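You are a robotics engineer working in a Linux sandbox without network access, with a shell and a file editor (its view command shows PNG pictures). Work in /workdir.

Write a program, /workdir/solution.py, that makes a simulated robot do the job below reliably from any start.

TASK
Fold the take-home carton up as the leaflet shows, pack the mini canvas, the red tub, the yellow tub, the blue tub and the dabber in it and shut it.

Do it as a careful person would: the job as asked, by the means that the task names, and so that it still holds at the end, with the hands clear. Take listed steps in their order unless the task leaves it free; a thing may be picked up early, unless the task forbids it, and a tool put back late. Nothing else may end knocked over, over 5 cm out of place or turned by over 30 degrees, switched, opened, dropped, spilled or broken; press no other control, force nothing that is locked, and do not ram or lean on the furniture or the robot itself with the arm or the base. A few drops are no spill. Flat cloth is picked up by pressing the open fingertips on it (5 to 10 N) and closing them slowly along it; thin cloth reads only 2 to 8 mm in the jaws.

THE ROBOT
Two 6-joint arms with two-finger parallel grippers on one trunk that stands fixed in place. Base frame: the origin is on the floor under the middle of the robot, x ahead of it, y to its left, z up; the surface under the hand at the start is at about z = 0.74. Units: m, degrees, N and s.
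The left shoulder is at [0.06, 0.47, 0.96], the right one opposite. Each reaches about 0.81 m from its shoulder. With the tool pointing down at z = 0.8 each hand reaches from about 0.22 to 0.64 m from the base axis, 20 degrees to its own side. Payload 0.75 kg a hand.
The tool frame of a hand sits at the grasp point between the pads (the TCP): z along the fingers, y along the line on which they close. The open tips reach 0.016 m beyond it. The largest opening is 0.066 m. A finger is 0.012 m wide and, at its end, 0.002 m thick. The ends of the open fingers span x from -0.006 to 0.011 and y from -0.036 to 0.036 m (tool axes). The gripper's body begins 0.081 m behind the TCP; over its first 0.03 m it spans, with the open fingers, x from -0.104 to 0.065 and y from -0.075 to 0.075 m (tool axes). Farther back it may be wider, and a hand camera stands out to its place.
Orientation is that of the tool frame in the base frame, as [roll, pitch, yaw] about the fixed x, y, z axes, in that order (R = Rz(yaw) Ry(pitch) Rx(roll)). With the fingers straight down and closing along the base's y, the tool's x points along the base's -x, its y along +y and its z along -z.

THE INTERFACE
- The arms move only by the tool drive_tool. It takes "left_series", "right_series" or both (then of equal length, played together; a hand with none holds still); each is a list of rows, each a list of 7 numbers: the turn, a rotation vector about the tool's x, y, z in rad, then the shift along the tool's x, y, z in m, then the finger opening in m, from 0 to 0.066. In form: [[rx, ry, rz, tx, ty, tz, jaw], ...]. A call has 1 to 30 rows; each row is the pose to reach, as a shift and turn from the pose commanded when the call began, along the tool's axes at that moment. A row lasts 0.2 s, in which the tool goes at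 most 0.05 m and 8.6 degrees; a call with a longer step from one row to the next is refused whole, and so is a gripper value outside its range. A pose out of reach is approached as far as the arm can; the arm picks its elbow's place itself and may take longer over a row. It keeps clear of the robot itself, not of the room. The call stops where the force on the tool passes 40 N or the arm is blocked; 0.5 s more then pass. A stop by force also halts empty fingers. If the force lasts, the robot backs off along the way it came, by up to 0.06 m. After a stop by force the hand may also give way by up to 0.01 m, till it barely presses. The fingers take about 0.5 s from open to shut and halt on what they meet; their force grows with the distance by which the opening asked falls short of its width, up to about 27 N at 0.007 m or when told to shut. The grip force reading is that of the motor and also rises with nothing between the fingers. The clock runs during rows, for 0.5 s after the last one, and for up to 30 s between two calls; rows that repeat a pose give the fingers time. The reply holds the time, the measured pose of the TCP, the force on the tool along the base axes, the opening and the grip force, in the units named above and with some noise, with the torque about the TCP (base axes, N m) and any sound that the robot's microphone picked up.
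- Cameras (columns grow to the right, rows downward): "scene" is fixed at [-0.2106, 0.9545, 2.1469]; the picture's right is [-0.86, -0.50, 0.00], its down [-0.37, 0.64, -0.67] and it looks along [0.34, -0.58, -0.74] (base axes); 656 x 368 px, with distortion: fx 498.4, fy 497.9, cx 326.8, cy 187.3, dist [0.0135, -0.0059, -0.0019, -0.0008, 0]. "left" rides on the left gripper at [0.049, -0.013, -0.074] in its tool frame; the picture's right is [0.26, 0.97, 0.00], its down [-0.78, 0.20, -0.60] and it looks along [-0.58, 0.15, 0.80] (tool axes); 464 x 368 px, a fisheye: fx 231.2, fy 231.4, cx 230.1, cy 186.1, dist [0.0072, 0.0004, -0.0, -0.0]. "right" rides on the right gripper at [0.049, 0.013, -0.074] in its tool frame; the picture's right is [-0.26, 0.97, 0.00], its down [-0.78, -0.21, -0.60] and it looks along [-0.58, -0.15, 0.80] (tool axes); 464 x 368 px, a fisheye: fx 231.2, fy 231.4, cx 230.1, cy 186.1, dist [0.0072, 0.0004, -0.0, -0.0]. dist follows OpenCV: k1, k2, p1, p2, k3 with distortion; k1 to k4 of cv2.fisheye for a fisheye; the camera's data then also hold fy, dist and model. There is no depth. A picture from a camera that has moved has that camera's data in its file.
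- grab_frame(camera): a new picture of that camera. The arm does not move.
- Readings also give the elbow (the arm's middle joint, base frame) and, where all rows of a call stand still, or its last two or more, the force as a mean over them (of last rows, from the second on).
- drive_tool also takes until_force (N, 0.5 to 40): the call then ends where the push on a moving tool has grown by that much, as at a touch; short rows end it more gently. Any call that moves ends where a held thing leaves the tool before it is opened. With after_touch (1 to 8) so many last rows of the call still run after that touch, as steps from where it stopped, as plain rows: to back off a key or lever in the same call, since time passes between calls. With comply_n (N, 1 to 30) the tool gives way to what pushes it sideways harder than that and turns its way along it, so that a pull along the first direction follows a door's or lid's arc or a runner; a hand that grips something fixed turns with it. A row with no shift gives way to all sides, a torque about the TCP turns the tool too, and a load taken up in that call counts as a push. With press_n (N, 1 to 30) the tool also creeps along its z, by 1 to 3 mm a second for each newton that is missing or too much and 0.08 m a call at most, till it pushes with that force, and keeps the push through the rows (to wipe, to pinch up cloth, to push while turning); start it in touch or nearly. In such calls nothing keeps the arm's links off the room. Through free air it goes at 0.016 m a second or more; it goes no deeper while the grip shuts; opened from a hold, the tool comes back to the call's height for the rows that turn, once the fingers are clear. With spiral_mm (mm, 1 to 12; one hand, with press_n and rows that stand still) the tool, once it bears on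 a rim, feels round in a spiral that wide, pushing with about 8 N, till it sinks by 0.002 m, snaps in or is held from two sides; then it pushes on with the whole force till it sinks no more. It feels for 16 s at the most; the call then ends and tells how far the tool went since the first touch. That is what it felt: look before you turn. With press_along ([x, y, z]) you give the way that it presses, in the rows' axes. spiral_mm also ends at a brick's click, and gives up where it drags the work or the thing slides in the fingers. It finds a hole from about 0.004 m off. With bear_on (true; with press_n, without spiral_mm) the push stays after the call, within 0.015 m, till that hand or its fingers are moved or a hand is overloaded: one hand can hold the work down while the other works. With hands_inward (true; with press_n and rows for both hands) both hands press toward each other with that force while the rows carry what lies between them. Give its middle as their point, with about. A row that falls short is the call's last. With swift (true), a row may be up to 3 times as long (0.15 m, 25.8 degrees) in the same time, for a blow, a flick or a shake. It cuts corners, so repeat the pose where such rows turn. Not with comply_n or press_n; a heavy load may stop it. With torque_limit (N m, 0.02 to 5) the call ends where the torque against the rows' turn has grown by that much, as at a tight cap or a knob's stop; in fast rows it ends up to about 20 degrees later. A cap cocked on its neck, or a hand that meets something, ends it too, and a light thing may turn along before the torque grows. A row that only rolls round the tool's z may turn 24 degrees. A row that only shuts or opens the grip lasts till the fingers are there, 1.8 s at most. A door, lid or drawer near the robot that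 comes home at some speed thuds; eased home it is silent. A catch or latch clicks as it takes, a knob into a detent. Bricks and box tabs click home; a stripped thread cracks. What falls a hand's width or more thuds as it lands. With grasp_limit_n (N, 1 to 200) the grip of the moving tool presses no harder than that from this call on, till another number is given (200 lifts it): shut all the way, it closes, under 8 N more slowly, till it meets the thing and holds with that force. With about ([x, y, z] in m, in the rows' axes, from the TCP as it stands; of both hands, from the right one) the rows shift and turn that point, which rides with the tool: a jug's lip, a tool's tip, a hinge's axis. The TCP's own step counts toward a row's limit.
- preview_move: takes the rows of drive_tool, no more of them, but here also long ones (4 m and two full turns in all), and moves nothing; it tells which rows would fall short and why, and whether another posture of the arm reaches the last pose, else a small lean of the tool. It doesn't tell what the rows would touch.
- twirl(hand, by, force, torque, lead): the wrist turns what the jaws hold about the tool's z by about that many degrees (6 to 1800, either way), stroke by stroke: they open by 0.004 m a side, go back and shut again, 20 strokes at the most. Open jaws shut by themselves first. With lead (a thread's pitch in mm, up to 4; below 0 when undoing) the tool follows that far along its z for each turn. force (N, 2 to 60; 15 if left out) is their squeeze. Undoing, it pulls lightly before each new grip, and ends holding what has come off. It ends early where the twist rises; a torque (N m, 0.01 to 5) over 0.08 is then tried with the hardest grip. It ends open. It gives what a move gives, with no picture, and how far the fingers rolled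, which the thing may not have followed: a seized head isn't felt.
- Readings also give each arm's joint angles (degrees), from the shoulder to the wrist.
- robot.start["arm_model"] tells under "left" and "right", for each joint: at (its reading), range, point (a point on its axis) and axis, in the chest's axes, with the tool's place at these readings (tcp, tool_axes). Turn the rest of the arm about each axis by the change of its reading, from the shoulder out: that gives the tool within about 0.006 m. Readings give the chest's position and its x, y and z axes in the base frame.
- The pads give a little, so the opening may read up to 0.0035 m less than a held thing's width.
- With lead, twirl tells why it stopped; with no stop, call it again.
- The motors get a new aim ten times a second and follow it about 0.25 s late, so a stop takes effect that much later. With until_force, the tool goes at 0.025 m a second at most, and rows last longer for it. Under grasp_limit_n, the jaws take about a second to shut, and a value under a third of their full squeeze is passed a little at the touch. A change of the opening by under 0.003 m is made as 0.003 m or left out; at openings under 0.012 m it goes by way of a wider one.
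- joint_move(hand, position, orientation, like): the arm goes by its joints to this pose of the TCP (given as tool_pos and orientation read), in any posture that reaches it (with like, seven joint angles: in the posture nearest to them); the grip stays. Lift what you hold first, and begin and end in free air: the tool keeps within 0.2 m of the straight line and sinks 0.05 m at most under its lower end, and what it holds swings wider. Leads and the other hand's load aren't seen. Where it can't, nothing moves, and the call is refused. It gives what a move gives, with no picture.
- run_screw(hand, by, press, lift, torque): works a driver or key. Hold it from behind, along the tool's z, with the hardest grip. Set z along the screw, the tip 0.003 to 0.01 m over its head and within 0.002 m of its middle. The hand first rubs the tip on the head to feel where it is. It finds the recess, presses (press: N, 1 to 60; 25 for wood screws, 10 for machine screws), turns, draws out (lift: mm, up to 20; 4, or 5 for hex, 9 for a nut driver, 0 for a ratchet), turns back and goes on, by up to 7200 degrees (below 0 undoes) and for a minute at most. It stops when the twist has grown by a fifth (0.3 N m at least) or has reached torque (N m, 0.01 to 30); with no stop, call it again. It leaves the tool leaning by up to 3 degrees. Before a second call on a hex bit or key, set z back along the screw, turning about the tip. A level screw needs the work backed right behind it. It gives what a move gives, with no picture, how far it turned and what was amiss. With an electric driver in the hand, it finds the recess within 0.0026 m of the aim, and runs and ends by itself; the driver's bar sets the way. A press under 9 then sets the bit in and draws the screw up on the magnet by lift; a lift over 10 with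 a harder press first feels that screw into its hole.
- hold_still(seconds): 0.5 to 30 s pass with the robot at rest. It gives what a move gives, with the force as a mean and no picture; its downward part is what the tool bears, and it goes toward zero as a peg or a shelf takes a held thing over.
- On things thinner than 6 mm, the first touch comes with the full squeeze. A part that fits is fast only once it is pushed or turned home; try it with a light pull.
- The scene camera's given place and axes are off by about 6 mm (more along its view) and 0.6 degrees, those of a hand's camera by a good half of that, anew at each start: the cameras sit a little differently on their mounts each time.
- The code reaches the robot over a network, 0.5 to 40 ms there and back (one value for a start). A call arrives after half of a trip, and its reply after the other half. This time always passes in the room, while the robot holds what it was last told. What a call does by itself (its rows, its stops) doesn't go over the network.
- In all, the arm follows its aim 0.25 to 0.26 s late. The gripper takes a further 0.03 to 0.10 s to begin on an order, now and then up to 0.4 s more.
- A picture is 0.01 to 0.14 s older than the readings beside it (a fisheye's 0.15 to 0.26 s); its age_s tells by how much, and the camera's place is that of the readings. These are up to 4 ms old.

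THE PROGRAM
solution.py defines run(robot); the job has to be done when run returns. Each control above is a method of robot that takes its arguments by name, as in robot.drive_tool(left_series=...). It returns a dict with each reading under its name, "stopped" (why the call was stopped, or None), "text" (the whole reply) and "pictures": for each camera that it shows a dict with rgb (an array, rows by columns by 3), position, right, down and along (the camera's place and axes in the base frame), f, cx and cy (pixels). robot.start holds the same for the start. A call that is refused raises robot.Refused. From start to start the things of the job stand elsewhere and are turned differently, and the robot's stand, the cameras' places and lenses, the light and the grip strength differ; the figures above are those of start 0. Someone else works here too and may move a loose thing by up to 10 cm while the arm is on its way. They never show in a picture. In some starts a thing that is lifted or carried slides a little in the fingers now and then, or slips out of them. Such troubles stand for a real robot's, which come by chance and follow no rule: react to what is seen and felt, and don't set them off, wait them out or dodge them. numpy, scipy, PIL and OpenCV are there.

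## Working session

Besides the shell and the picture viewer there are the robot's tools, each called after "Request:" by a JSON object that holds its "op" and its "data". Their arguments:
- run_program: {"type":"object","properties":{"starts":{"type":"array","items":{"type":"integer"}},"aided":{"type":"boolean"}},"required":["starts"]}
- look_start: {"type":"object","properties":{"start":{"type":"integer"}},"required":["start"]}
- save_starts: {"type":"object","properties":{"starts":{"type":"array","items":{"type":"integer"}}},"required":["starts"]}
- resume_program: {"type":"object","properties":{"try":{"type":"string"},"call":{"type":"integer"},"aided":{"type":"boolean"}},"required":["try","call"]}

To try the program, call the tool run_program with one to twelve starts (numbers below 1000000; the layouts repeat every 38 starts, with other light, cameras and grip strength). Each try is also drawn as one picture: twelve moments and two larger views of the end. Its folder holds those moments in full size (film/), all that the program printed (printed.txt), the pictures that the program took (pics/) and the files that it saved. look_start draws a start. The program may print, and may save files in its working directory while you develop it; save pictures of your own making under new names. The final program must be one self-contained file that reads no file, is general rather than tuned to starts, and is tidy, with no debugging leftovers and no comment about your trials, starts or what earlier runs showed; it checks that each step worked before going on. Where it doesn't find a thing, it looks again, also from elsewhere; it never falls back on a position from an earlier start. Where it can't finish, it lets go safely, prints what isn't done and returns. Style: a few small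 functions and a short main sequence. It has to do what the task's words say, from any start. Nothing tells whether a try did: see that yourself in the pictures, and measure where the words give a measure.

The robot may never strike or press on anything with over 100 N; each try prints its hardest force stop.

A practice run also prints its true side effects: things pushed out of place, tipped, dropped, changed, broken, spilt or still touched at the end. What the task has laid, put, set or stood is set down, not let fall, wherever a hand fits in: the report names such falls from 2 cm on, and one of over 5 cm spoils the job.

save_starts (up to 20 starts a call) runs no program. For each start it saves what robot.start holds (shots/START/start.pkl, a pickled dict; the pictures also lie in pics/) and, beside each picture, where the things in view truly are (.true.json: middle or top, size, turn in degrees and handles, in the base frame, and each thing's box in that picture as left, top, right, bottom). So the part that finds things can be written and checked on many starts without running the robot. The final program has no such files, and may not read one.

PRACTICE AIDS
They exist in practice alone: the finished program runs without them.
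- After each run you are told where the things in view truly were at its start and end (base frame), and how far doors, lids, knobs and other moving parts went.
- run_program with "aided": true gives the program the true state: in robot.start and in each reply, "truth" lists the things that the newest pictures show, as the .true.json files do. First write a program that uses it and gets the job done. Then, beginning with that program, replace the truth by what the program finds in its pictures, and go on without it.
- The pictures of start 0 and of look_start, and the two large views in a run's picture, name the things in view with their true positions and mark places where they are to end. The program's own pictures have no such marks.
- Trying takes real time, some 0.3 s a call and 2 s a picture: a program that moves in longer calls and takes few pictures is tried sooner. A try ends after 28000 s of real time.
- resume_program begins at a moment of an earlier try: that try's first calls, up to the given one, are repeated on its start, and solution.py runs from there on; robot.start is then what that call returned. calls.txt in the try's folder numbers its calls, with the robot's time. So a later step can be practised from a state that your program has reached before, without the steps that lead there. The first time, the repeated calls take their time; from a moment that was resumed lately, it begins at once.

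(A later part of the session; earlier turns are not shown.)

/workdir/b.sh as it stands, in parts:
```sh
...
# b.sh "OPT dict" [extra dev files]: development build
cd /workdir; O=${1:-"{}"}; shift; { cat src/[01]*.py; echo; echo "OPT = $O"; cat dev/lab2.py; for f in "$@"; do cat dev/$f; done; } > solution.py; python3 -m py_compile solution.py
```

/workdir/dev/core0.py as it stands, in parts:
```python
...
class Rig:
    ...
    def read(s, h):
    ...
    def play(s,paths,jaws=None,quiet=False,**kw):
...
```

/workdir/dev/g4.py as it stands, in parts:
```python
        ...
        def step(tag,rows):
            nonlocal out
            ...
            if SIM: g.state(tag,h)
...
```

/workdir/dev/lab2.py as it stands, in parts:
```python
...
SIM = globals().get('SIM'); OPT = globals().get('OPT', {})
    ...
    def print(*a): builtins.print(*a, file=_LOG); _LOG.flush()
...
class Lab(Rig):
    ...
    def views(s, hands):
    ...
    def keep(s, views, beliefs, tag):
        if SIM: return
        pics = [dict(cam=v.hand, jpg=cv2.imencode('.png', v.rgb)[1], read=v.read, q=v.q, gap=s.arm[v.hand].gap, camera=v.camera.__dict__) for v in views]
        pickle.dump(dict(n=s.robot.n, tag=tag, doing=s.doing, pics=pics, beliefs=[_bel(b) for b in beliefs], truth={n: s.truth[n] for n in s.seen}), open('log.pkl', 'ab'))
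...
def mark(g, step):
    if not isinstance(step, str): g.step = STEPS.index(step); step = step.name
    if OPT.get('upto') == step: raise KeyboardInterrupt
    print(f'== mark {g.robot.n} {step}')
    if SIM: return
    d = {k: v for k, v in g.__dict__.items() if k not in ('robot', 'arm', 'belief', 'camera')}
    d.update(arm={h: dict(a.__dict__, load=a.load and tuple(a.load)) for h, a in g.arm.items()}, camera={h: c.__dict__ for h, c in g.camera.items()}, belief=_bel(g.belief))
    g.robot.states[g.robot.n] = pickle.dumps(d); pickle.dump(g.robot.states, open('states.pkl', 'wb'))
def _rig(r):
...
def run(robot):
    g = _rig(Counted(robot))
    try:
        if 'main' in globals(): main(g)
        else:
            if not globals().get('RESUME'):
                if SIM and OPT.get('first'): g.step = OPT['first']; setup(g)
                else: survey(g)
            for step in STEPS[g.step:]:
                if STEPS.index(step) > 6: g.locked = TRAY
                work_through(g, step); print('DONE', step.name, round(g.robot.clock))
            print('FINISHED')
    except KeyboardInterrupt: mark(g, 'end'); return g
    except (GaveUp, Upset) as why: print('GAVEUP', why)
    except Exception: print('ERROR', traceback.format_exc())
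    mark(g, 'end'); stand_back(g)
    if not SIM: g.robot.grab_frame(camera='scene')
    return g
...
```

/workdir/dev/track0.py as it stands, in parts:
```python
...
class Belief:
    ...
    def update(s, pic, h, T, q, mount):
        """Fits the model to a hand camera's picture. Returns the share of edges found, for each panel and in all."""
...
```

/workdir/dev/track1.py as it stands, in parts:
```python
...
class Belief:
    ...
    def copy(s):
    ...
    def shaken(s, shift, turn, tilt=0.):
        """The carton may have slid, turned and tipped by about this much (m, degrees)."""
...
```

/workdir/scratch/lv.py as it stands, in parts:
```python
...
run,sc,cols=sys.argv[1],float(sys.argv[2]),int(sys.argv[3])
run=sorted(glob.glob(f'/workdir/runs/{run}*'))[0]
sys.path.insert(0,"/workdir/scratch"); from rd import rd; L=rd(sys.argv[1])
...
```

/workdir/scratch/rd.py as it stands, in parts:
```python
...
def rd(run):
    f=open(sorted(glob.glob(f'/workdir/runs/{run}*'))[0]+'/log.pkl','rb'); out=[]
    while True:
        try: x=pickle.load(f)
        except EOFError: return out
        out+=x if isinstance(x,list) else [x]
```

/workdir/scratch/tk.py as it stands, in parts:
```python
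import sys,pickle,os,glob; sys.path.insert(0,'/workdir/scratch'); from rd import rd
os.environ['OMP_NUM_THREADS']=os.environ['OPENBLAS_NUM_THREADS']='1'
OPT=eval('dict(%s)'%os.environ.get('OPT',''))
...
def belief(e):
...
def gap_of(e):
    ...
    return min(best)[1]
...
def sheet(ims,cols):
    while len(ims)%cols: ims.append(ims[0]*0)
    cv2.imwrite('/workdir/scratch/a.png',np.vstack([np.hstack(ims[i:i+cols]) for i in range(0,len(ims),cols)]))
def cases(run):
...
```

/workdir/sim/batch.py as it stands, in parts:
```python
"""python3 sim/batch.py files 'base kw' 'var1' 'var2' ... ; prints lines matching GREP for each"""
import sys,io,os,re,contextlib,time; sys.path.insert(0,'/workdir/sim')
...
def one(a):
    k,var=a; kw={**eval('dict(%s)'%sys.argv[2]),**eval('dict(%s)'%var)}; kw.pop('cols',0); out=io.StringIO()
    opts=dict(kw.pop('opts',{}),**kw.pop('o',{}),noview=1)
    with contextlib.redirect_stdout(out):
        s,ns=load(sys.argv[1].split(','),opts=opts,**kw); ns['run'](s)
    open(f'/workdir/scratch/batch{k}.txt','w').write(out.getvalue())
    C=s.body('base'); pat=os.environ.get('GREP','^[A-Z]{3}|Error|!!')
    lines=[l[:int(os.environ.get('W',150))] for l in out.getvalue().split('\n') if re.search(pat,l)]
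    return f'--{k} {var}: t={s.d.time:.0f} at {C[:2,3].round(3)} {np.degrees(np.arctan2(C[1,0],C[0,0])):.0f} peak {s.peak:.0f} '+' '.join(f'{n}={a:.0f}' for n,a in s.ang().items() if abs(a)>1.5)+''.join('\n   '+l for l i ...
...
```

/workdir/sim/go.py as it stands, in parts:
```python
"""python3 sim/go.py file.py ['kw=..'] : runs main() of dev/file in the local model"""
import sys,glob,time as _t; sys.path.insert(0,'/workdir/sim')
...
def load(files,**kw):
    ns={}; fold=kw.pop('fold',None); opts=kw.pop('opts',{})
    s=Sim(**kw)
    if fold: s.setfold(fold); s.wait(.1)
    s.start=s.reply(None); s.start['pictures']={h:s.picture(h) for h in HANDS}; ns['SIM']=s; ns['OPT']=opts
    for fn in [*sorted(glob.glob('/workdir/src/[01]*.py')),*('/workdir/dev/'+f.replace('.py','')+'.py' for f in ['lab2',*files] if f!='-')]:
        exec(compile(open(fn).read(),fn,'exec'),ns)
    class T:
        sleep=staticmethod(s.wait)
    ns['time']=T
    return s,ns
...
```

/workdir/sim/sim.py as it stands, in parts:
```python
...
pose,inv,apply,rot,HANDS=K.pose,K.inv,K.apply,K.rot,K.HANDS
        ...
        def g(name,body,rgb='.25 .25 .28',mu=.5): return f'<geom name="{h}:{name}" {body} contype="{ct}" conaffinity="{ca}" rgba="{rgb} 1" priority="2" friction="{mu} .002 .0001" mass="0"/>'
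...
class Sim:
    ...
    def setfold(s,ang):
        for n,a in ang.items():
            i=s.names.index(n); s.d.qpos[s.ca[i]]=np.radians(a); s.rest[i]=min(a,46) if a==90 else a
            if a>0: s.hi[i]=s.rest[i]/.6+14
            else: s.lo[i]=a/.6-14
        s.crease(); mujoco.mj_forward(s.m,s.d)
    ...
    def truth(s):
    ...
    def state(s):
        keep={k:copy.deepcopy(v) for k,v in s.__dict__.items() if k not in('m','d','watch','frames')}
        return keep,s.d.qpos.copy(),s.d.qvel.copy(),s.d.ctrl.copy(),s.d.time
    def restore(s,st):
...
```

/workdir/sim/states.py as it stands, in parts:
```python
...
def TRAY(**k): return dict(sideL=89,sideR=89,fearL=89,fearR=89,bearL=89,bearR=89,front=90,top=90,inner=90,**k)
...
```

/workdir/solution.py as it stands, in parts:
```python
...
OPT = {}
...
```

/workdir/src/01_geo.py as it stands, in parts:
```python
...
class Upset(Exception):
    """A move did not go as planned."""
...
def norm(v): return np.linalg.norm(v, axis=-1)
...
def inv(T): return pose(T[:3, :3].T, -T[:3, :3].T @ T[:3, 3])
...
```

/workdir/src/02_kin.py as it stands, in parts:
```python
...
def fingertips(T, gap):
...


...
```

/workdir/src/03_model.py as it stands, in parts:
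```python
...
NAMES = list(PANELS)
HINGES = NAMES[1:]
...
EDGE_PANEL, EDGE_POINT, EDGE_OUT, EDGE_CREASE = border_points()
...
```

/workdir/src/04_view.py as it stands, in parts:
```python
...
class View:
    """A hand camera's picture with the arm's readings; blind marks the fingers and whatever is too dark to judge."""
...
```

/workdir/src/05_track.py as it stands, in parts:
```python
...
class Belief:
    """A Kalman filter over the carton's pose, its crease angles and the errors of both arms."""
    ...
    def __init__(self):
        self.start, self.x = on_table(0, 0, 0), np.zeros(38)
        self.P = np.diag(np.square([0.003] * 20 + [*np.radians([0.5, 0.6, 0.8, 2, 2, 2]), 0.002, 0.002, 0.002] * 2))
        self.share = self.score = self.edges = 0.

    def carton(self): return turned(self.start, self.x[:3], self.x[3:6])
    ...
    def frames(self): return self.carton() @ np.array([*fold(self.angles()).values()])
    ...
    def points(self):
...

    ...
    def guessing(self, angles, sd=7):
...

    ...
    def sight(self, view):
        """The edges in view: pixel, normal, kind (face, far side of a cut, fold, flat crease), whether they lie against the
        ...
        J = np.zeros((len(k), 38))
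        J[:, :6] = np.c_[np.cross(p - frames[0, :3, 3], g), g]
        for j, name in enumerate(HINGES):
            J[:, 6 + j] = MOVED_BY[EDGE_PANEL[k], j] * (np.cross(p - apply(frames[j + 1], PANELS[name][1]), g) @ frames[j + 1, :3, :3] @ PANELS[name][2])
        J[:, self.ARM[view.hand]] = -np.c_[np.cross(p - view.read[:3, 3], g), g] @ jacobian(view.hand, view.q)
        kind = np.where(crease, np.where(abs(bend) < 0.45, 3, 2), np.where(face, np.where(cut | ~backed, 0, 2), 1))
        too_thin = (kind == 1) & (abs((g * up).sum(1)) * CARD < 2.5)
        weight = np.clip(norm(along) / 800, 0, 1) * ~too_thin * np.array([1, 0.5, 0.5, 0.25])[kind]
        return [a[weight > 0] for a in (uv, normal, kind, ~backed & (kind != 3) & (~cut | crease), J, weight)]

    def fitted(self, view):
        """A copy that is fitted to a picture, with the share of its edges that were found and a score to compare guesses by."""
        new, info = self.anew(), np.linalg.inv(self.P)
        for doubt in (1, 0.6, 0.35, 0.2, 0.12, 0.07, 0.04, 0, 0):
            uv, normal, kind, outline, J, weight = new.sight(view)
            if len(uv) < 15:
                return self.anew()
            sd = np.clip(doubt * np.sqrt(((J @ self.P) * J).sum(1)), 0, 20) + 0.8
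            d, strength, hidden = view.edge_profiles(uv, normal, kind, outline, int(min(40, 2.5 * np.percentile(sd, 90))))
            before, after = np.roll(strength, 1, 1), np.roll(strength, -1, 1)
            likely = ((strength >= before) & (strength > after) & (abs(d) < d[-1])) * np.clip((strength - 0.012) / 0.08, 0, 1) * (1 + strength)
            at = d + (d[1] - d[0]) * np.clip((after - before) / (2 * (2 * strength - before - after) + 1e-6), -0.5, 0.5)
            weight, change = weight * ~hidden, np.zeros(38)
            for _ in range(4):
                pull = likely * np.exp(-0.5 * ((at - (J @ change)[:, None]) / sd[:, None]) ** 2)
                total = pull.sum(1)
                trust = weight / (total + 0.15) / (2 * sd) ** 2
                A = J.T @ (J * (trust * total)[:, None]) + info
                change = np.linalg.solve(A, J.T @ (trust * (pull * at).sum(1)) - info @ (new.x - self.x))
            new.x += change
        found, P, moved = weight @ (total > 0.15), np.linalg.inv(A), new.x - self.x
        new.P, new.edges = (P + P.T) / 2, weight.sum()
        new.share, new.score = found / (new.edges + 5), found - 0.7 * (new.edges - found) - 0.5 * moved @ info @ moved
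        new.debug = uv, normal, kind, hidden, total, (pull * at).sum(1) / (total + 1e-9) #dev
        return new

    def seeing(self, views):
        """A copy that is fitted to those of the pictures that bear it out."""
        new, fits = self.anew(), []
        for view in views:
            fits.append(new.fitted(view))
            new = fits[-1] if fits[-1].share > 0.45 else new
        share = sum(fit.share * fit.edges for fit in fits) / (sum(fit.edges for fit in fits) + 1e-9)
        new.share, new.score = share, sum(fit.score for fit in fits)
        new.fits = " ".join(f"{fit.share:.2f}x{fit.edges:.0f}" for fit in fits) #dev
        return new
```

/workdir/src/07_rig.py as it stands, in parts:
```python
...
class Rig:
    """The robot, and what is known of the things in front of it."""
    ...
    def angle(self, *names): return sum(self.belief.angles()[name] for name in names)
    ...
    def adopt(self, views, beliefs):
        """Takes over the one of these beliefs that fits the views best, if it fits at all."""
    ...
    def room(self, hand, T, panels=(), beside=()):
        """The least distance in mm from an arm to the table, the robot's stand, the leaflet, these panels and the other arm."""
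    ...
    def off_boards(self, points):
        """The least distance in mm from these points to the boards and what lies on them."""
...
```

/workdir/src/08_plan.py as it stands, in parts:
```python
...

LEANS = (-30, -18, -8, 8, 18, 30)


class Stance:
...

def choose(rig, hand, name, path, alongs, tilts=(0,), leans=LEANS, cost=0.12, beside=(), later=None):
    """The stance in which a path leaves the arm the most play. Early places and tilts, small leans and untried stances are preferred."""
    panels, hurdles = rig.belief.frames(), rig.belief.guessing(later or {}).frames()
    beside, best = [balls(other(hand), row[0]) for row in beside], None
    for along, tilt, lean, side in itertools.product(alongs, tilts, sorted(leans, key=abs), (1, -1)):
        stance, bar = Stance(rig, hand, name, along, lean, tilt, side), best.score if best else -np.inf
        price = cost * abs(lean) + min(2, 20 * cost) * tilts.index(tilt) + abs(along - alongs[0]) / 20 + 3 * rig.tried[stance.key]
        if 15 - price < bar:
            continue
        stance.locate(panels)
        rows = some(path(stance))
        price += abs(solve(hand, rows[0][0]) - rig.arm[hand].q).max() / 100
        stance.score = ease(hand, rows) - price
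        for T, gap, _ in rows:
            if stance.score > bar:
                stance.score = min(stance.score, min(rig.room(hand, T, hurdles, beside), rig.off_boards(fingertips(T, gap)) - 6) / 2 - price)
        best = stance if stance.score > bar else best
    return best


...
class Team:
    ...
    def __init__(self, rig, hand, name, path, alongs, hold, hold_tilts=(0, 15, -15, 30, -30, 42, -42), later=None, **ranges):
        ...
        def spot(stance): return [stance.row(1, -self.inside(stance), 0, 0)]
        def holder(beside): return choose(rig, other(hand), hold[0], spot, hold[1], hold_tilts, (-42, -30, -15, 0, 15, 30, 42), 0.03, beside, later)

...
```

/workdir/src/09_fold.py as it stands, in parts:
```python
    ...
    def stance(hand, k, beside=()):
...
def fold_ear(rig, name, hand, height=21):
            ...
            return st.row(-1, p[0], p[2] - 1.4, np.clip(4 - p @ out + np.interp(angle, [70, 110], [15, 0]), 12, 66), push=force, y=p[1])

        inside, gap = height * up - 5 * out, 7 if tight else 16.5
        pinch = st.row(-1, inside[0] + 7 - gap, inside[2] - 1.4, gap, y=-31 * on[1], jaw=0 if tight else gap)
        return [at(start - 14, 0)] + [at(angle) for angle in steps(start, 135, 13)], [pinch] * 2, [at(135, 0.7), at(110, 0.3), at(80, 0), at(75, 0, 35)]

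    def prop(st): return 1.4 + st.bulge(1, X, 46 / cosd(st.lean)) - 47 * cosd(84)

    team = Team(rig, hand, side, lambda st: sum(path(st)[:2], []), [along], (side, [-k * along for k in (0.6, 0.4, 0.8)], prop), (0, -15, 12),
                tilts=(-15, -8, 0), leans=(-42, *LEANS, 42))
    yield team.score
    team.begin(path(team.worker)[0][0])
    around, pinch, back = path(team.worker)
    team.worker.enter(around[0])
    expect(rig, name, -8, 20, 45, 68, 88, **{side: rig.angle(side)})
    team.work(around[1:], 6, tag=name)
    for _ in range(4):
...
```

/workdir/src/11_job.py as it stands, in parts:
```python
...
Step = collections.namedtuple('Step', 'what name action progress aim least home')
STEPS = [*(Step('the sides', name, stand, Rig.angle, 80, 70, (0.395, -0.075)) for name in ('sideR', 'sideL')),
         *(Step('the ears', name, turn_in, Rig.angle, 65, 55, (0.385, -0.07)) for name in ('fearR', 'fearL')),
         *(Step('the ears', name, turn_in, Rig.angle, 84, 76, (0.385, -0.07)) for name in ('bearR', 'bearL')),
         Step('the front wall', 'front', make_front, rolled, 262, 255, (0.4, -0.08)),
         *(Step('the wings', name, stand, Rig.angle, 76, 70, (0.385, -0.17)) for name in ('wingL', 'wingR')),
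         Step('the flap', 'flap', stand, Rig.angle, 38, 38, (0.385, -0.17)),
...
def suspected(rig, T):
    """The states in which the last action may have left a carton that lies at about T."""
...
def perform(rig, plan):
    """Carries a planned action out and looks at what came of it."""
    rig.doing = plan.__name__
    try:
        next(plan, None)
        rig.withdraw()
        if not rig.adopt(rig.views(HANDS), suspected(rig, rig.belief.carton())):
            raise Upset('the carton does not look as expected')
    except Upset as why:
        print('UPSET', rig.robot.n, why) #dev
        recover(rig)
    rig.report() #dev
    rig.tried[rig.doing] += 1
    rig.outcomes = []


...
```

```bash
cd /workdir; python3 - <<'E'
p='src/05_track.py'; s=open(p).read()
s=s.replace("""        self.share = self.score = self.edges = 0.
""","""        self.score, self.edges, self.found = 0., np.zeros(len(NAMES)), np.zeros(len(NAMES))

    @property
    def share(self): return self.found.sum() / (self.edges.sum() + 5)
""").replace("""self.edges.sum() + 5)

    def carton""","""self.edges.sum() + 5)
    def carton""")
s=s.replace("""        table, the derivative of their shift by the state, and their weight.\"\"\"""","""        table, the derivative of their shift by the state, their panel and their weight.\"\"\"""")
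s=s.replace("(~cut | crease), J, weight)]","(~cut | crease), J, EDGE_PANEL[k], weight)]")
s=s.replace("uv, normal, kind, outline, J, weight = new.sight(view)","uv, normal, kind, outline, J, panel, weight = new.sight(view)")
s=s.replace("""        found, P, moved = weight @ (total > 0.15), np.linalg.inv(A), new.x - self.x
        new.P, new.edges = (P + P.T) / 2, weight.sum()
        new.share, new.score = found / (new.edges + 5), found - 0.7 * (new.edges - found) - 0.5 * moved @ info @ moved
""","""        P, moved = np.linalg.inv(A), new.x - self.x
        new.edges, new.found = (np.bincount(panel, part, len(NAMES)) for part in (weight, weight * (total > 0.15)))
        new.P, new.score = (P + P.T) / 2, (1.7 * new.found - 0.7 * new.edges).sum() - 0.5 * moved @ info @ moved
""")
s=s.replace("with the share of its edges that were found and a score","with each panel's edges in view, those that were found, and a score")
s=s.replace("""        share = sum(fit.share * fit.edges for fit in fits) / (sum(fit.edges for fit in fits) + 1e-9)
        new.share, new.score = share, sum(fit.score for fit in fits)
        new.fits = " ".join(f"{fit.share:.2f}x{fit.edges:.0f}" for fit in fits) #dev
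        return new
""","""        new.score, new.edges, new.found = (sum(parts) for parts in zip(*((fit.score, fit.edges, fit.found) for fit in fits)))
        new.fits = " ".join(f"{fit.share:.2f}x{fit.edges.sum():.0f}" for fit in fits) #dev
        return new

    def mended(self, views, fixed):
        \"\"\"This fitted belief, or a clearly better one with other angles for the panels that fit worst.\"\"\"
        best, lack = self, (self.edges - 1.6 * self.found)[1:] * [name not in fixed for name in HINGES]
        for name in [HINGES[i] for i in lack.argsort()[:-3:-1] if lack[i] > 3]:
            angles = best.angles()[name] + np.array([0, -14, 14, -30, 30, -50])
            same, *others = (best.guessing({name: angle}, 6).seeing(views) for angle in angles if -25 < angle < 125 or angle == angles[0])
            rival = max([same, *others], key=lambda belief: belief.score)
            best = rival if rival.score > same.score + 5 else same
        return best
""")
open(p,'w').write(s)
E
cat > scratch/nw.py <<'E'
import sys,pickle,os,glob,types,time
os.environ['OMP_NUM_THREADS']=os.environ['OPENBLAS_NUM_THREADS']='1'
for f in sorted(glob.glob('/workdir/src/[01]*.py')): exec(compile(open(f).read(),f,'exec'))
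cv2.setNumThreads(1); np.set_printoptions(suppress=True,linewidth=200)
def revive(cls,d): o=cls.__new__(cls); o.__dict__.update(d); return o
def mkview(p):
    rgb=p['rgb'] if 'rgb' in p else cv2.imdecode(p['jpg'],1)
    return View(rgb,revive(Camera,p['camera']),types.SimpleNamespace(hand=p['cam'],read=p['read'],q=p['q'],gap=p['gap']))
def rd(run):
    f=open(sorted(glob.glob(f'/workdir/runs/{run}*'))[0]+'/log.pkl','rb'); out=[]
    while True:
        try: out.append(pickle.load(f))
        except EOFError: return out
def overlay(v,B,tag='',sc=1.):
    im=v.rgb[:,:,::-1].copy(); im[v.blind>0,0]=110; im=cv2.resize(im,None,fx=sc,fy=sc,interpolation=cv2.INTER_CUBIC)
    if B is not None and hasattr(B,'debug'):
        uv,n,kind,hidden,total,r=B.debug
        for p,k,h,t in zip(uv,kind,hidden,total):
            c=(120,60,60) if h else ((0,200,0) if k<2 else (200,200,0)) if t>.15 else (0,0,255) if k<2 else (0,140,255)
            cv2.circle(im,tuple(((p+.5)*sc).astype(int).tolist()),1,c,-1)
    im=cv2.rotate(im,cv2.ROTATE_180); cv2.putText(im,tag,(4,14),0,.5,(0,255,255),1); return im
def sheet(ims,cols):
    while len(ims)%cols: ims.append(ims[0]*0)
    cv2.imwrite('/workdir/scratch/a.png',np.vstack([np.hstack(ims[i:i+cols]) for i in range(0,len(ims),cols)]))
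E
cat > scratch/conv.py <<'E'
exec(open('/workdir/scratch/tk.py').read().split("if __name__")[0])
out=[]
for run in ('032_start8','032_start11','031_start15','032_start18','031_start10','032_start14'):
    for e in list(cases(run))[::3]:
        p=e['pic']; B=e['B']; B.shaken(.003,1)
        cam=dict(f=np.array([p['f'],p['fy']]),centre=np.array([p['cx'],p['cy']]),bend=[*np.asarray(p['dist'])[3::-1],1],mount=e['mount'],tint=np.zeros(3))
        out.append(dict(run=run,i=e['i'],tag=e['tag'],pic=dict(rgb=p['rgb'],camera=cam,cam=e['cam'],read=e['read'],q=e['q'],gap=gap_of(e)),start=B.C0,x=B.x,P=B.P,truth={n:e['truth'][n]['now'] for n in HINGES if n in e['truth']}))
pickle.dump(out,open('/workdir/scratch/cases.pkl','wb')); print(len(out))
E
python3 scratch/conv.py
cat > scratch/heal.py <<'E'
exec(open('/workdir/scratch/nw.py').read())
from multiprocessing import Pool
C=pickle.load(open('/workdir/scratch/cases.pkl','rb'))
def one(k):
    e=C[k]; rng=np.random.default_rng(k); B=Belief(); B.start,B.x,B.P=e['start'],e['x'].copy(),e['P'].copy(); v=mkview(e['pic']); B=B.guessing(B.angles(),2.5)
    fixed=TRAY if B.angles()['inner']>80 and B.angles()['top']>80 else {}
    F=B.seeing([v])
    if F.share<.55: return None
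    t=time.time(); M=F.mended([v],fixed); t=time.time()-t
    harm={n:(round(F.angles()[n]),round(M.angles()[n]),e['truth'].get(n)) for n in HINGES if abs(F.angles()[n]-M.angles()[n])>7}
    cand=[n for i,n in enumerate(HINGES) if F.found[i+1]>10 and n in e['truth'] and n not in fixed and n not in('back','lid','top')]
    if not cand: return t,harm,None
    n=cand[rng.integers(len(cand))]; d=rng.choice([-1,1])*rng.uniform(12,45)
    if not -10<B.angles()[n]+d<110: d=-d
    F2=B.guessing({n:B.angles()[n]+d},2.5).seeing([v]); M2=F2.mended([v],fixed)
    return t,harm,(n,round(d),round(F2.angles()[n]-F.angles()[n]),round(M2.angles()[n]-F.angles()[n]),round(F2.share,2),round(F2.edges[NAMES.index(n)]),round(F2.found[NAMES.index(n)]))
with Pool(2) as p: R=[r for r in p.map(one,range(len(C))) if r]
print(len(R),'time',np.mean([r[0] for r in R]),'triggered',np.mean([r[0]>.02 for r in R]))
print('changes',[r[1] for r in R if r[1]])
T=[r[2] for r in R if r[2]]; print(len(T),'fixed by fit',sum(abs(t[2])<6 for t in T),'after mend',sum(abs(t[3])<6 for t in T)); print([t for t in T if abs(t[3])>=6])
E
time python3 scratch/heal.py
```

```text
153
140 time 0.13662467854363577 triggered 0.2571428571428571
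changes [{'wingL': (86, 43, 86.4)}, {'wingL': (86, 34, 86.4)}, {'sideL': (0, 30, 0.2)}, {'sideL': (0, 30, 0.2)}, {'sideL': (0, 30, 0.2)}, {'sideL': (93, 44, 92.9)}, {'sideL': (93, 44, 92.9)}, {'sideL': (0, 14, None)}]
137 fixed by fit 8 after mend 63
[('wingR', 21, 20, 9, np.float64(0.66), 39, 19), ('bearL', 43, 42, 42, np.float64(0.88), 3, 1), ('sideR', 22, 22, 22, np.float64(0.87), 14, 0), ('sideR', -29, -29, -29, np.float64(0.82), 10, 6), ('sideL', 39, 37, 37, np.float64(0.83), 13, 13), ('sideR', -23, -14, -13, np.float64(0.58), 36, 23), ('bearR', 42, 39, 39, np.float64(0.84), 28, 13), ('sideL', -45, -48, -11, np.float64(0.67), 22, 0), ('inner', 21, 21, 21, np.float64(0.79), 23, 17), ('wingL', 43, 39, 38, np.float64(0.61), 40, 19), ('bearL', -39, -40, -10, np.float64(0.81), 20, 2), ('wingL', 17, 16, 16, np.float64(0.7), 28, 16), ('wingL', -36, -36, -69, np.float64(0.61), 16, 8), ('wingL', -43, -45, -46, np.float64(0.55), 23, 8), ('wingR', 27, 22, 21, np.float64(0.62), 26, 16), ('wingR', 19, 11, 11, np.float64(0.68), 22, 20), ('flap', -25, -21, -20, np.float64(0.56), 43, 32), ('flap', -22, -22, -21, np.float64(0.66), 18, 14), ('wingL', 41, 42, 23, np.float64(0.6), 46, 4), ('sideR', 26, 18, 15, np.float64(0.6), 17, 15), ('sideR', 31, 33, 33, np.float64(0.85), 24, 24), ('sideR', -41, -42, -41, np.float64(0.5), 42, 34), ('wingL', 25, 24, 23, np.float64(0.85), 31, 30), ('front', 34, 35, 35, np.float64(0.55), 21, 6), ('wingR', 13, 13, 13, np.float64(0.79), 23, 23), ('bearR', 21, 19, 19, np.float64(0.77), 22, 13), ('sideR', -29, -33, -36, np.float64(0.83), 25, 23), ('inner', 13, 9, 9, np.float64(0.86), 15, 15), ('front', 13, 13, 13, np.float64(0.85), 13, 9), ('inner', 37, 37, 19, np.float64(0.78), 14, 4), ('inner', 37, 34, 34, np.float64(0.83), 16, 10), ('sideR', 29, 28, 28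, np.float64(0.65), 15, 12), ('sideL', 29, 26, -25, np.float64(0.34), 14, 0), ('sideR', 35, 33, 33, np.float64(0.76), 12, 10), ('inner', 29, 27, 27, np.float64(0.81), 28, 23), ('sideR', -36, -30, -30, np.float64(0.7), 11, 6), ('fearR', 29, 29, 29, np.float64(0.77), 2, 0), ('fearL', -42, -41, -43, np.float64(0.68), 26, 6), ('bearR', 13, 9, 9, np.float64(0.76), 22, 12), ('inner', 19, 19, 19, np.float64(0.81), 24, 18), ('sideR', 42, 41, 41, np.float64(0.88), 20, 20), ('sideR', 38, 37, 8, np.float64(0.67), 31, 1), ('sideR', -35, -34, -34, np.float64(0.85), 29, 28), ('inner', 15, 13, 13, np.float64(0.82), 43, 42), ('sideL', 38, 39, 54, np.float64(0.83), 15, 2), ('sideR', -42, -44, -44, np.float64(0.64), 30, 27), ('wingL', 40, 41, 41, np.float64(0.92), 29, 23), ('inner', 31, 29, 28, np.float64(0.67), 16, 12), ('sideR', 24, 11, 7, np.float64(0.48), 32, 14), ('inner', 31, 34, -14, np.float64(0.63), 30, 10), ('sideR', -19, -22, -22, np.float64(0.89), 25, 24), ('sideR', -45, -46, -46, np.float64(0.64), 30, 27), ('sideL', 13, 6, 6, np.float64(0.9), 14, 13), ('wingR', 28, 29, 29, np.float64(0.61), 34, 26), ('front', 33, 33, 34, np.float64(0.74), 12, 8), ('sideL', 40, 37, 37, np.float64(0.61), 33, 22), ('sideL', -18, -17, -17, np.float64(0.86), 25, 21), ('inner', 40, 38, 38, np.float64(0.77), 12, 11), ('inner', 17, 11, 11, np.float64(0.85), 14, 14), ('bearL', -17, -15, -15, np.float64(0.84), 23, 11), ('sideR', 32, 25, 21, np.float64(0.48), 33, 7), ('sideR', -17, -19, -19, np.float64(0.74), 17, 17), ('fearL', -18, -17, -13, np.float64(0.71), 27, 2), ('sideL', 14, 13, -9, np.float64(0.63), 28, 2), ('inner', 43, 43, 43, np.float64(0.82), 28, 18), ('inner', 19, 16, 16, np.float64(0.77), 60, 44), ('wingR', 28, 27, 12, np.float64(0.62), 43, 16), ('sideR', 15, 9, 6, np.float64(0.73), 31, 30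), ('bearL', 32, 31, 31, np.float64(0.88), 9, 4), ('fearR', 21, 21, 22, np.float64(0.91), 28, 26), ('sideR', 16, 16, 16, np.float64(0.9), 33, 30), ('wingR', 44, 44, 44, np.float64(0.81), 24, 21), ('sideL', 21, 19, 19, np.float64(0.56), 22, 21), ('flap', 38, 40, 40, np.float64(0.92), 8, 8)]
real	1m0.036s
user	1m54.054s
sys	0m0.257s
```

```bash
cd /workdir; python3 - <<'E'
p='src/05_track.py'; s=open(p).read()
a=s.index("    def mended")
s=s[:a]+'''    def mended(self, views, fixed):
        """This fitted belief, or a clearly better one with other angles for the panels that fit worst."""
        best, lack = self, (self.edges - 1.3 * self.found) * [name in HINGES and name not in fixed for name in NAMES]
        for i in [i for i in lack.argsort()[:-3:-1] if lack[i] > 3]:
            angles = best.angles()[NAMES[i]] + np.array([0, -14, 14, -30, 30, -48])
            same, *others = (best.guessing({NAMES[i]: angle}, 6).seeing(views) for angle in angles[(angles > -25) & (angles < 115) | (angles == angles[0])])
            rivals = [rival for rival in others if rival.found[i] > max(same.found[i] + 4, 0.75 * rival.edges[i]) and rival.score > same.score + 6]
            best = max(rivals, key=lambda belief: belief.score, default=same if same.found[i] > best.found[i] + 4 else best)
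        return best


'''
open(p,'w').write(s)
E
sed -i 's/; print(\[t for t in T if abs(t\[3\])>=6\])/; print([t[:4] for t in T if abs(t[3])>abs(t[2])+5])/' scratch/heal.py; time python3 scratch/heal.py
```

```text
140 time 0.18747531686510358 triggered 0.35714285714285715
changes [{'wingL': (86, 43, 86.4)}, {'wingR': (91, 61, None)}]
137 fixed by fit 8 after mend 60
[('wingL', -36, -36, -69), ('sideL', 38, 39, 54)]
real	1m1.633s
user	2m1.360s
sys	0m0.187s
```

```bash
cd /workdir; python3 - <<'E'
p='src/08_plan.py'; s=open(p).read()
s=s.replace('''def choose(rig, hand, name, path, alongs, tilts=(0,), leans=LEANS, cost=0.12, beside=(), later=None):
    """The stance in which a path leaves the arm the most play. Early places and tilts, small leans and untried stances are preferred."""
    panels, hurdles = rig.belief.frames(), rig.belief.guessing(later or {}).frames()
''','''def choose(rig, hand, name, path, alongs, tilts=(0,), leans=LEANS, cost=0.12, beside=(), later=None, clear_of=()):
    """The stance in which a path leaves the arm the most play, beside the other hand's rows and with the fingers clear of some panels.
    Early places and tilts, small leans and untried stances are preferred."""
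    panels, hurdles = rig.belief.frames(), rig.belief.guessing(later or {}).frames()
    card = rig.belief.points()[np.isin(EDGE_PANEL, [NAMES.index(panel) for panel in clear_of])]
''')
s=s.replace('''                stance.score = min(stance.score, min(rig.room(hand, T, hurdles, beside), rig.off_boards(fingertips(T, gap)) - 6) / 2 - price)
''','''                fingers = 1000 * norm(card[:, None] - apply(T, [-0.025 * Z, -0.045 * Z])).min(initial=1) - 15
                stance.score = min(stance.score, min(rig.room(hand, T, hurdles, beside), rig.off_boards(fingertips(T, gap)) - 6, fingers) / 2 - price)
''')
s=s.replace('''(-42, -30, -15, 0, 15, 30, 42), 0.03, beside, later)''','''(-42, -30, -15, 0, 15, 30, 42), 0.03, beside, later, EARS)''')
s=s.replace('''LEANS = (-30, -18, -8, 8, 18, 30)
''','''LEANS = (-30, -18, -8, 8, 18, 30)
EARS = ('fearR', 'fearL', 'bearR', 'bearL')
''')
open(p,'w').write(s)
p='src/09_fold.py'; s=open(p).read()
s=s.replace("for k in (0.6, 0.4, 0.8)], prop)","for k in (0.6, 0.35, 0.8)], prop)")
open(p,'w').write(s)
p='src/11_job.py'; s=open(p).read()
s=s.replace('''        if not rig.adopt(rig.views(HANDS), suspected(rig, rig.belief.carton())):
            raise Upset('the carton does not look as expected')
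''','''        views = rig.views(HANDS)
        if not rig.adopt(views, suspected(rig, rig.belief.carton())):
            raise Upset('the carton does not look as expected')
        before = rig.belief.angles() #dev
        rig.belief = rig.belief.mended(views, rig.locked)
        for n in HINGES: abs(before[n] - rig.angle(n)) > 6 and print('MENDED', n, round(before[n]), round(rig.angle(n)), rig.truth.get(n, {}).get('now')) #dev
''')
s=s.replace('''         Step('the front wall',''','''         *(Step('the ears', name, turn_in, Rig.angle, 50, 45, (0.385, -0.07)) for name in ('fearR', 'fearL')),
         Step('the front wall',''')
open(p,'w').write(s)
p='dev/lab2.py'; s=open(p).read()
s=s.replace("if STEPS.index(step) > 6: g.locked = TRAY","if STEPS.index(step) > [x.name for x in STEPS].index('front'): g.locked = TRAY")
s=s.replace("    if SIM: return\n    d = {k","    d = {k")
s=s.replace("    g.robot.states[g.robot.n] = pickle.dumps(d); pickle.dump","    if SIM: return pickle.dump((SIM.state(), pickle.dumps(d)), open(f\"/workdir/scratch/marks/{OPT.get('id', 'a')}{g.robot.n}.pkl\", 'wb'))\n    g.robot.states[g.robot.n] = pickle.dumps(d); pickle.dump")
s=s.replace("g.step = OPT['first']","g.step = [x.name for x in STEPS].index(OPT['first']) if isinstance(OPT['first'], str) else OPT['first']")
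s=s.replace("for step in STEPS[g.step:]:","for step in STEPS[g.step:]:")
s=s.replace("if not isinstance(step, str): g.step = STEPS.index(step); step = step.name","if not isinstance(step, str): g.step = [x is step for x in STEPS].index(True); step = step.name")
s=s.replace("if STEPS.index(step) > [x","if [x is step for x in STEPS].index(True) > [x")
open(p,'w').write(s)
p='sim/go.py'; s=open(p).read()
s=s.replace("opts=kw.pop('opts',{})","opts=kw.pop('opts',{}); resume=kw.pop('resume',None)")
s=s.replace("    class T:","""    if resume:
        st,d=pickle.load(open(f'/workdir/scratch/marks/{resume}.pkl','rb')); s.restore(st); ns['RESUME']=(int(resume.lstrip('abcdefghijklmnopqrstuvwxyz_')),d)
    class T:""")
open(p,'w').write(s)
p='sim/batch.py'; s=open(p).read()
s=s.replace("noview=1)","id='abcdefghijklmnopqrstuvwxyz'[k]+'_')").replace("'^[A-Z]{3}|Error|!!'","'^(UPSET|WRONG|MENDED|GAVEUP|ERROR|FINI)|Error|!!'")
open(p,'w').write(s)
p='sim/sim.py'; s=open(p).read()
s=s.replace("min(a,46) if a==90 else a","min(a,46) if a==90 and n in('front','top','inner') else a")
s=s.replace("if k not in('m','d','watch','frames')","if k not in('m','d','watch','frames','start')")
open(p,'w').write(s)
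E
mkdir -p scratch/marks; time timeout 570 python3 sim/batch.py - "off=1,mu_f=.7,mu_c=.45,opts=dict(log=0)" "**layout(8)" "**layout(0),seed=1" 2>&1 | cut -c1-200
```

```text
--0 **layout(8): t=731 at [ 0.378 -0.204] 4 peak 44 front=90 top=90 inner=90 back=15 lid=-5 flap=46 sideL=90 fearL=90 bearL=95 wingL=89 sideR=90 fearR=90 bearR=95 wingR=89
      !! hits 32 {('left:rail', 'back'): 3.3}
      !! 258 force
   UPSET 258 force
      !! 288 heard: click, click
      !! 481 left hand out of reach: row 9 too far
      !! hits 481 {('left:housing', 'flap'): 0.4}
   UPSET 481 a pose was out of reach
      !! hits 596 {('left:rail', 'lid'): 0}
      !! hits 597 {('left:rail', 'lid'): 0}
      !! hits 611 {('left:rail', 'flap'): 0.5}
      !! hits 640 {('right:rail', 'sideR'): 0.3}
      !! hits 641 {('right:rail', 'sideR'): 0.4}
      !! hits 642 {('right:rail', 'sideR'): 0.4}
      !! hits 643 {('right:rail', 'sideR'): 0.7}
      !! hits 644 {('right:rail', 'sideR'): 0.9}
      !! hits 645 {('right:rail', 'sideR'): 0.4}
      !! hits 676 {('right:housing', 'left:fingerm'): 36.7}
      !! 677 force
      !! hits 677 {('right:housing', 'left:fingerm'): 37.2}
   UPSET 677 force
      !! hits 678 {('right:housing', 'left:fingerm'): 15.9}
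      !! hits 679 {('right:housing', 'left:fingerm'): 15.6}
      !! hits 680 {('right:housing', 'left:fingerm'): 8.8}
      !! hits 681 {('right:housing', 'left:fingerm'): 3.6, ('right:housing', 'left:fingerp'): 17.7}
      !! hits 687 {('right:rail', 'top'): 3.3, ('right:rootm', 'top'): 2.1, ('right:rootm', 'inner'): 4.2}
      !! hits 688 {('right:rail', 'top'): 6.0, ('right:rootm', 'top'): 4.0, ('right:rootm', 'inner'): 8.5}
      !! hits 689 {('right:rail', 'top'): 6.4, ('right:rootm', 'top'): 4.5, ('right:rootm', 'inner'): 5.7, ('right:rail', 'front'): 4.6}
      !! hits 690 {('right:rail', 'front'): 4.8, ('right:rail', 'top'): 3.6, ('right:rootm', 'inner'): 3.8, ('right:rootm', 'top'): 1.1}
      !! hits 692 {('right:rail', 'front'): 4.3, ('right:rail', 'top'): 2.6, ('right:rootm', 'top'): 2.1, ('right:rootm', 'inner'): 4.4}
      !! hits 693 {('right:rail', 'front'): 4.5, ('right:rail', 'top'): 2.3, ('right:rootm', 'top'): 2.2, ('right:rootm', 'inner'): 4.5}
      !! hits 694 {('right:rail', 'front'): 4.8, ('right:rail', 'top'): 2.3, ('right:rootm', 'top'): 2.5, ('right:rootm', 'inner'): 4.6}
      !! hits 695 {('right:rail', 'front'): 5.0, ('right:rail', 'top'): 2.1, ('right:rootm', 'top'): 2.6, ('right:rootm', 'inner'): 4.7}
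      !! hits 696 {('right:rail', 'front'): 5.1, ('right:rail', 'top'): 2.0, ('right:rootm', 'top'): 2.6, ('right:rootm', 'inner'): 4.7}
      !! hits 697 {('right:rail', 'front'): 5.5, ('right:rail', 'top'): 1.8, ('right:rootm', 'top'): 2.5, ('right:rootm', 'inner'): 4.6}
      !! hits 698 {('right:rail', 'front'): 5.9, ('right:rail', 'top'): 1.6, ('right:rootm', 'top'): 2.8, ('right:rootm', 'inner'): 4.8}
      !! hits 699 {('right:rail', 'front'): 5.9, ('right:rail', 'top'): 7.0, ('right:rootm', 'top'): 2.8, ('right:rootm', 'inner'): 11.4}
   GAVEUP the back wall failed time after time
--1 **layout(0),seed=1: t=725 at [ 0.394 -0.181] 1 peak 42 front=90 top=90 inner=90 back=14 lid=-2 flap=48 sideL=90 fearL=90 bearL=95 wingL=89 sideR=90 fearR=90 bearR=95 wingR=89
      !! hits 235 {('left:fingerm', 'platform'): 21.3}
      !! hits 238 {('left:fingerm', 'platform'): 10.9}
      !! hits 239 {('left:fingerm', 'platform'): 11.3}
      !! hits 240 {('left:fingerm', 'platform'): 11.6}
      !! hits 241 {('left:fingerm', 'platform'): 11.8}
      !! hits 243 {('left:fingerm', 'platform'): 12.0}
      !! hits 244 {('left:fingerm', 'platform'): 19.9}
      !! hits 245 {('left:fingerm', 'platform'): 18.4}
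      !! 294 heard: click, click
      !! 469 left hand out of reach: row 9 too far
      !! hits 469 {('left:housing', 'flap'): 0.4}
   UPSET 469 a pose was out of reach
      !! hits 502 {('left:rail', 'lid'): 0.4}
      !! hits 535 {('left:rail', 'lid'): 0}
      !! hits 536 {('left:rail', 'lid'): 0}
      !! hits 537 {('left:rail', 'lid'): 0, ('left:rail', 'flap'): 0.8}
      !! hits 570 {('left:rail', 'flap'): 0.9}
      !! hits 595 {('right:rail', 'sideR'): 3.0}
      !! hits 596 {('right:rail', 'sideR'): 5.1}
      !! hits 597 {('right:rail', 'sideR'): 4.4}
      !! hits 598 {('right:rail', 'sideR'): 3.2}
      !! hits 600 {('right:rail', 'sideR'): 2.7}
      !! hits 601 {('right:rail', 'sideR'): 1.7}
      !! hits 602 {('right:rail', 'sideR'): 1.3}
      !! hits 603 {('right:rail', 'sideR'): 1.3}
      !! hits 604 {('right:rail', 'sideR'): 1.5}
      !! hits 605 {('right:rail', 'sideR'): 1.5}
      !! hits 606 {('right:rail', 'sideR'): 0.4}
      !! hits 635 {('left:rail', 'lid'): 0.8}
      !! hits 637 {('left:rail', 'flap'): 0.7}
      !! hits 651 {('right:housing', 'left:fingerm'): 31.1}
      !! 652 force
      !! hits 652 {('right:housing', 'left:fingerm'): 38.5}
   UPSET 652 force
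      !! hits 653 {('right:housing', 'left:fingerm'): 17.7}
      !! hits 654 {('right:housing', 'left:fingerm'): 17.4}
      !! hits 655 {('right:housing', 'left:fingerm'): 9.8}
      !! hits 656 {('right:housing', 'left:fingerm'): 3.2}
      !! hits 670 {('left:rail', 'lid'): 0.6}
      !! hits 672 {('left:rail', 'flap'): 0.4}
   GAVEUP the back wall failed time after time
real	5m27.035s
user	10m31.414s
sys	0m10.110s
```

```bash
cd /workdir; cat > f.sh <<'E'
#!/bin/bash
# brief log
grep -h -E "^(ACT|MOVE|UPSET|WRONG|MENDED|GAVEUP|ERROR|FINI|Trace|  File|[A-Za-z]*Error)|^  ->|^ here|!! [0-9]|^ (pick|sighted|board)" "$@" | sed -e ':a;N;$!ba;s/\n  ->/ ->/g' | cut -c1-${W:-175}
E
./f.sh scratch/batch0.txt | head -70; sed -n '/mark 2[34][0-9] front/,/UPSET 258/p' scratch/batch0.txt | tail -12
```

```text
 board 0.56 [0.412 0.41 ] 162 edge 0.266
 board 0.54 [ 0.548 -0.358] 0 edge 0.266
 here -2.3; (0,0,0) 6.4
MOVE slide [ 0.395 -0.075] 0 -> 16 t=11 [ 0.393 -0.072] 0
ACT sideR tip_up 5.3 -> 36 t=28 [ 0.399 -0.077] 3 sideL=13(20) sideR=4(5)
ACT sideR scoop 3.7 -> 54 t=45 [ 0.398 -0.078] 3 sideL=18(20) sideR=49(49)
ACT sideR lay 3.3 -> 73 t=67 [ 0.398 -0.08 ] 2 sideR=78(78) bearR=-8(-0)
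ACT sideR lay 2.7 -> 91 t=85 [ 0.398 -0.08 ] 2 bearR=-8(-0)
ACT sideL scoop 8.4 -> 109 t=101 [ 0.4   -0.081] 3 sideL=48(49) bearR=-8(-0)
ACT sideL lay 5.7 -> 127 t=120 [ 0.401 -0.083] 3 sideL=79(79) bearL=-8(-0) bearR=-8(-0)
ACT sideL lay 7.7 -> 144 t=139 [ 0.401 -0.083] 3 bearL=-1(-0) bearR=-8(-0)
ACT fearR fold_ear 7.2 -> 161 t=154 [ 0.4   -0.083] 3 fearR=90(90) bearR=0(-0)
ACT fearL fold_ear 1.6 -> 178 t=170 [ 0.402 -0.081] 4 fearL=90(90)
ACT bearR fold_ear 3.8 -> 196 t=187 [ 0.403 -0.081] 4 bearR=96(96)
 here -1.0; (0,0,0) -1.5 (-1,0,0) -3.3 (0,-1,0) -1.5 (0,0,-1) 6.3
MOVE carry [ 0.385 -0.07 ] -10 -> 206 t=199 [ 0.387 -0.07 ] -10
ACT bearL fold_ear 5.4 -> 224 t=217 [ 0.388 -0.07 ] -10 bearL=96(96)
ACT front rock 11.4 -> 241 t=235 [ 0.386 -0.07 ] -10 front=10(10)
ACT front roll_front 9.6
   !! 258 force
UPSET 258 force -> 264 t=256 [ 0.397 -0.023] -9 front=47(47) top=32(32) inner=13(12)
 here -2.8; (0,0,0) -2.5 (-1,0,0) -2.6 (0,-1,0) -2.5 (0,0,-1) -2.6 (0,0,1) -2.5 (-1,0,1) -2.5 (0,-1,1) -2.5 (0,1,1) -2.5 (0,1,0) -2.8 (-1,1,1) -2.5
ACT front roll_front -2.8
   !! 288 heard: click, click -> 300 t=289 [ 0.397 -0.026] -10 front=90(90) top=89(90) inner=91(90) sideL=89(90) sideR=90(90)
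 here -2.6; (0,0,0) 6.3
MOVE carry [ 0.385 -0.17 ] 0 -> 310 t=301 [ 0.387 -0.17 ] 0
ACT wingL tip_up 6.9 -> 332 t=319 [ 0.391 -0.167] 2 wingL=8(7)
ACT wingL scoop 6.3 -> 349 t=337 [ 0.392 -0.166] 1 wingL=44(45)
ACT wingL lay 3.8 -> 366 t=351 [ 0.392 -0.165] 1 wingL=89(89)
ACT wingR rock 5.8 -> 382 t=367 [ 0.393 -0.165] 2 wingR=10(10)
ACT wingR scoop 9.7 -> 400 t=383 [ 0.394 -0.164] 3 wingR=44(44)
ACT wingR lay 5.9 -> 418 t=398 [ 0.396 -0.163] 3 wingR=92(89)
ACT flap rock 11.7 -> 435 t=414 [ 0.395 -0.162] 3 flap=0(8)
ACT flap rock 11.0 -> 452 t=431 [ 0.396 -0.16 ] 4 flap=7(8)
ACT flap scoop 6.0 -> 469 t=447 [ 0.397 -0.16 ] 4 flap=46(46)
ACT back lift_lid 3.0
   !! 481 left hand out of reach: row 9 too far
UPSET 481 a pose was out of reach -> 487 t=467 [ 0.392 -0.16 ] 3 back=15(15) lid=-4(-5)
ACT back raise_back 6.0 -> 504 t=488 [ 0.395 -0.16 ] 4
ACT back raise_back 3.5 -> 521 t=508 [ 0.395 -0.159] 4
ACT back raise_back 3.4 -> 536 t=527 [ 0.393 -0.164] 2
 here 0.6; (0,0,0) 0.6 (-1,0,0) 0.6 (0,-1,0) 0.6 (0,0,-1) 0.5 (0,0,1) 0.6 (-1,0,1) 0.7 (-1,-1,1) 0.7 (-1,-1,0) 0.6 (0,-1,1) 0.7 (-2,-1,1) 0.6
ACT back raise_back 0.6 -> 551 t=546 [ 0.389 -0.171] 1
 here 0.5; (0,0,0) 0.5 (-1,0,0) 0.5 (0,-1,0) 0.5 (-1,-1,0) 0.5 (0,-1,-1) 0.4 (0,-1,1) 0.5 (0,0,1) 0.5 (-1,-1,1) 0.5 (-1,0,1) 0.5 (-2,-1,1) 0.5
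ACT back raise_back 0.5 -> 568 t=567 [ 0.39  -0.171] 1
 here -2.6; (0,0,0) -2.6 (-1,0,0) -2.5 (-1,-1,0) -2.5 (0,-1,0) -2.5 (-1,-1,-1) -2.6 (-1,-1,1) -2.5 (-2,-1,0) -2.6 (-1,-2,0) -2.5 (-1,0,-1) -2.6 (-1,0,1) -2.5
ACT back raise_back -2.6 -> 586 t=588 [ 0.389 -0.17 ] 1
 here -2.6; (0,0,0) -2.6 (-1,0,0) -2.6 (0,-1,0) -2.6 (0,0,-1) -2.7 (0,0,1) -2.5 (-1,0,1) -2.5 (0,-1,1) -2.5 (0,1,1) -2.4 (0,1,0) -2.5 (-1,1,1) -2.5
ACT back raise_back -2.6 -> 600 t=607 [ 0.386 -0.175] -1
 here -5.4; (0,0,0) -5.4 (-1,0,0) -5.4 (0,-1,0) -5.4 (-1,-1,0) -5.4 (0,-1,-1) -5.5 (0,-1,1) -5.4 (1,-1,0) -5.4 (0,-2,0) -5.4 (-1,-2,0) -5.4 (0,-2,-1) -5.5
ACT back raise_back -5.4 -> 614 t=625 [ 0.381 -0.179] -2
 here -5.5; (0,0,0) -5.5 (-1,0,0) -5.5 (-1,-1,0) -5.5 (0,-1,0) -5.5 (-1,-1,-1) -5.6 (-1,-1,1) -5.5 (-2,-1,0) -5.5 (-1,-2,0) -5.5 (0,-2,0) -5.5 (0,-2,-1) -5.6
ACT back raise_back -5.5 -> 631 t=646 [ 0.382 -0.179] -2
 here -5.5; (0,0,0) -5.7 (-1,0,0) -5.6 (-1,-1,0) -5.6 (0,-1,0) -5.6 (-1,-1,-1) -5.5 (-1,0,-1) -5.5 (0,-1,-1) -5.5 (0,0,-1) -5.6 (-2,-1,-1) -5.5 (-2,-1,0) -5.5
ACT back raise_back -5.5 -> 648 t=666 [ 0.383 -0.177] -2
 here -6.7; (0,0,0) -6.7 (-1,0,0) -6.7 (-1,-1,0) -6.7 (-1,0,-1) -6.7 (-1,0,1) -6.7 (-1,1,0) -6.7 (0,1,0) -6.7 (-1,1,-1) -6.7 (-1,1,1) -6.7 (-2,1,0) -6.7
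ACT back raise_back -6.7 -> 665 t=687 [ 0.382 -0.177] -2
 here -7.3; (0,0,0) -7.2 (-1,0,0) -7.2 (-1,-1,0) -7.2 (-1,0,-1) -7.1 (0,0,-1) -7.1 (-1,-1,-1) -7.1 (-1,1,-1) -7.1 (-1,1,0) -7.2 (0,1,-1) -7.1 (0,1,0) -7.2
ACT back raise_back -7.3
   !! 677 force
UPSET 677 force -> 683 t=707 [ 0.381 -0.191] -2
 here -7.9; (0,0,0) -7.8 (-1,0,0) -7.8 (0,-1,0) -7.8 (0,0,-1) -7.8 (0,0,1) -7.8 (-1,0,1) -7.8 (0,-1,1) -7.8 (0,1,1) -7.7 (0,1,0) -7.8 (-1,1,1) -7.8
ACT back raise_back -7.9 -> 701 t=729 [ 0.379 -0.201] 4
GAVEUP the back wall failed time after time
== mark 241 front
ACT front roll_front 9.6
 stances front r along 0 lean 0 tilt 0 side -1 score 11.8; front l along 0 lean 0 tilt 30 side -1 score 9.6;
 see 244 rl 0.85 0.77x175 0.85x352 
 see 249 r 0.78 0.78x166 
   !! 258 force
UPSET 258 force
```

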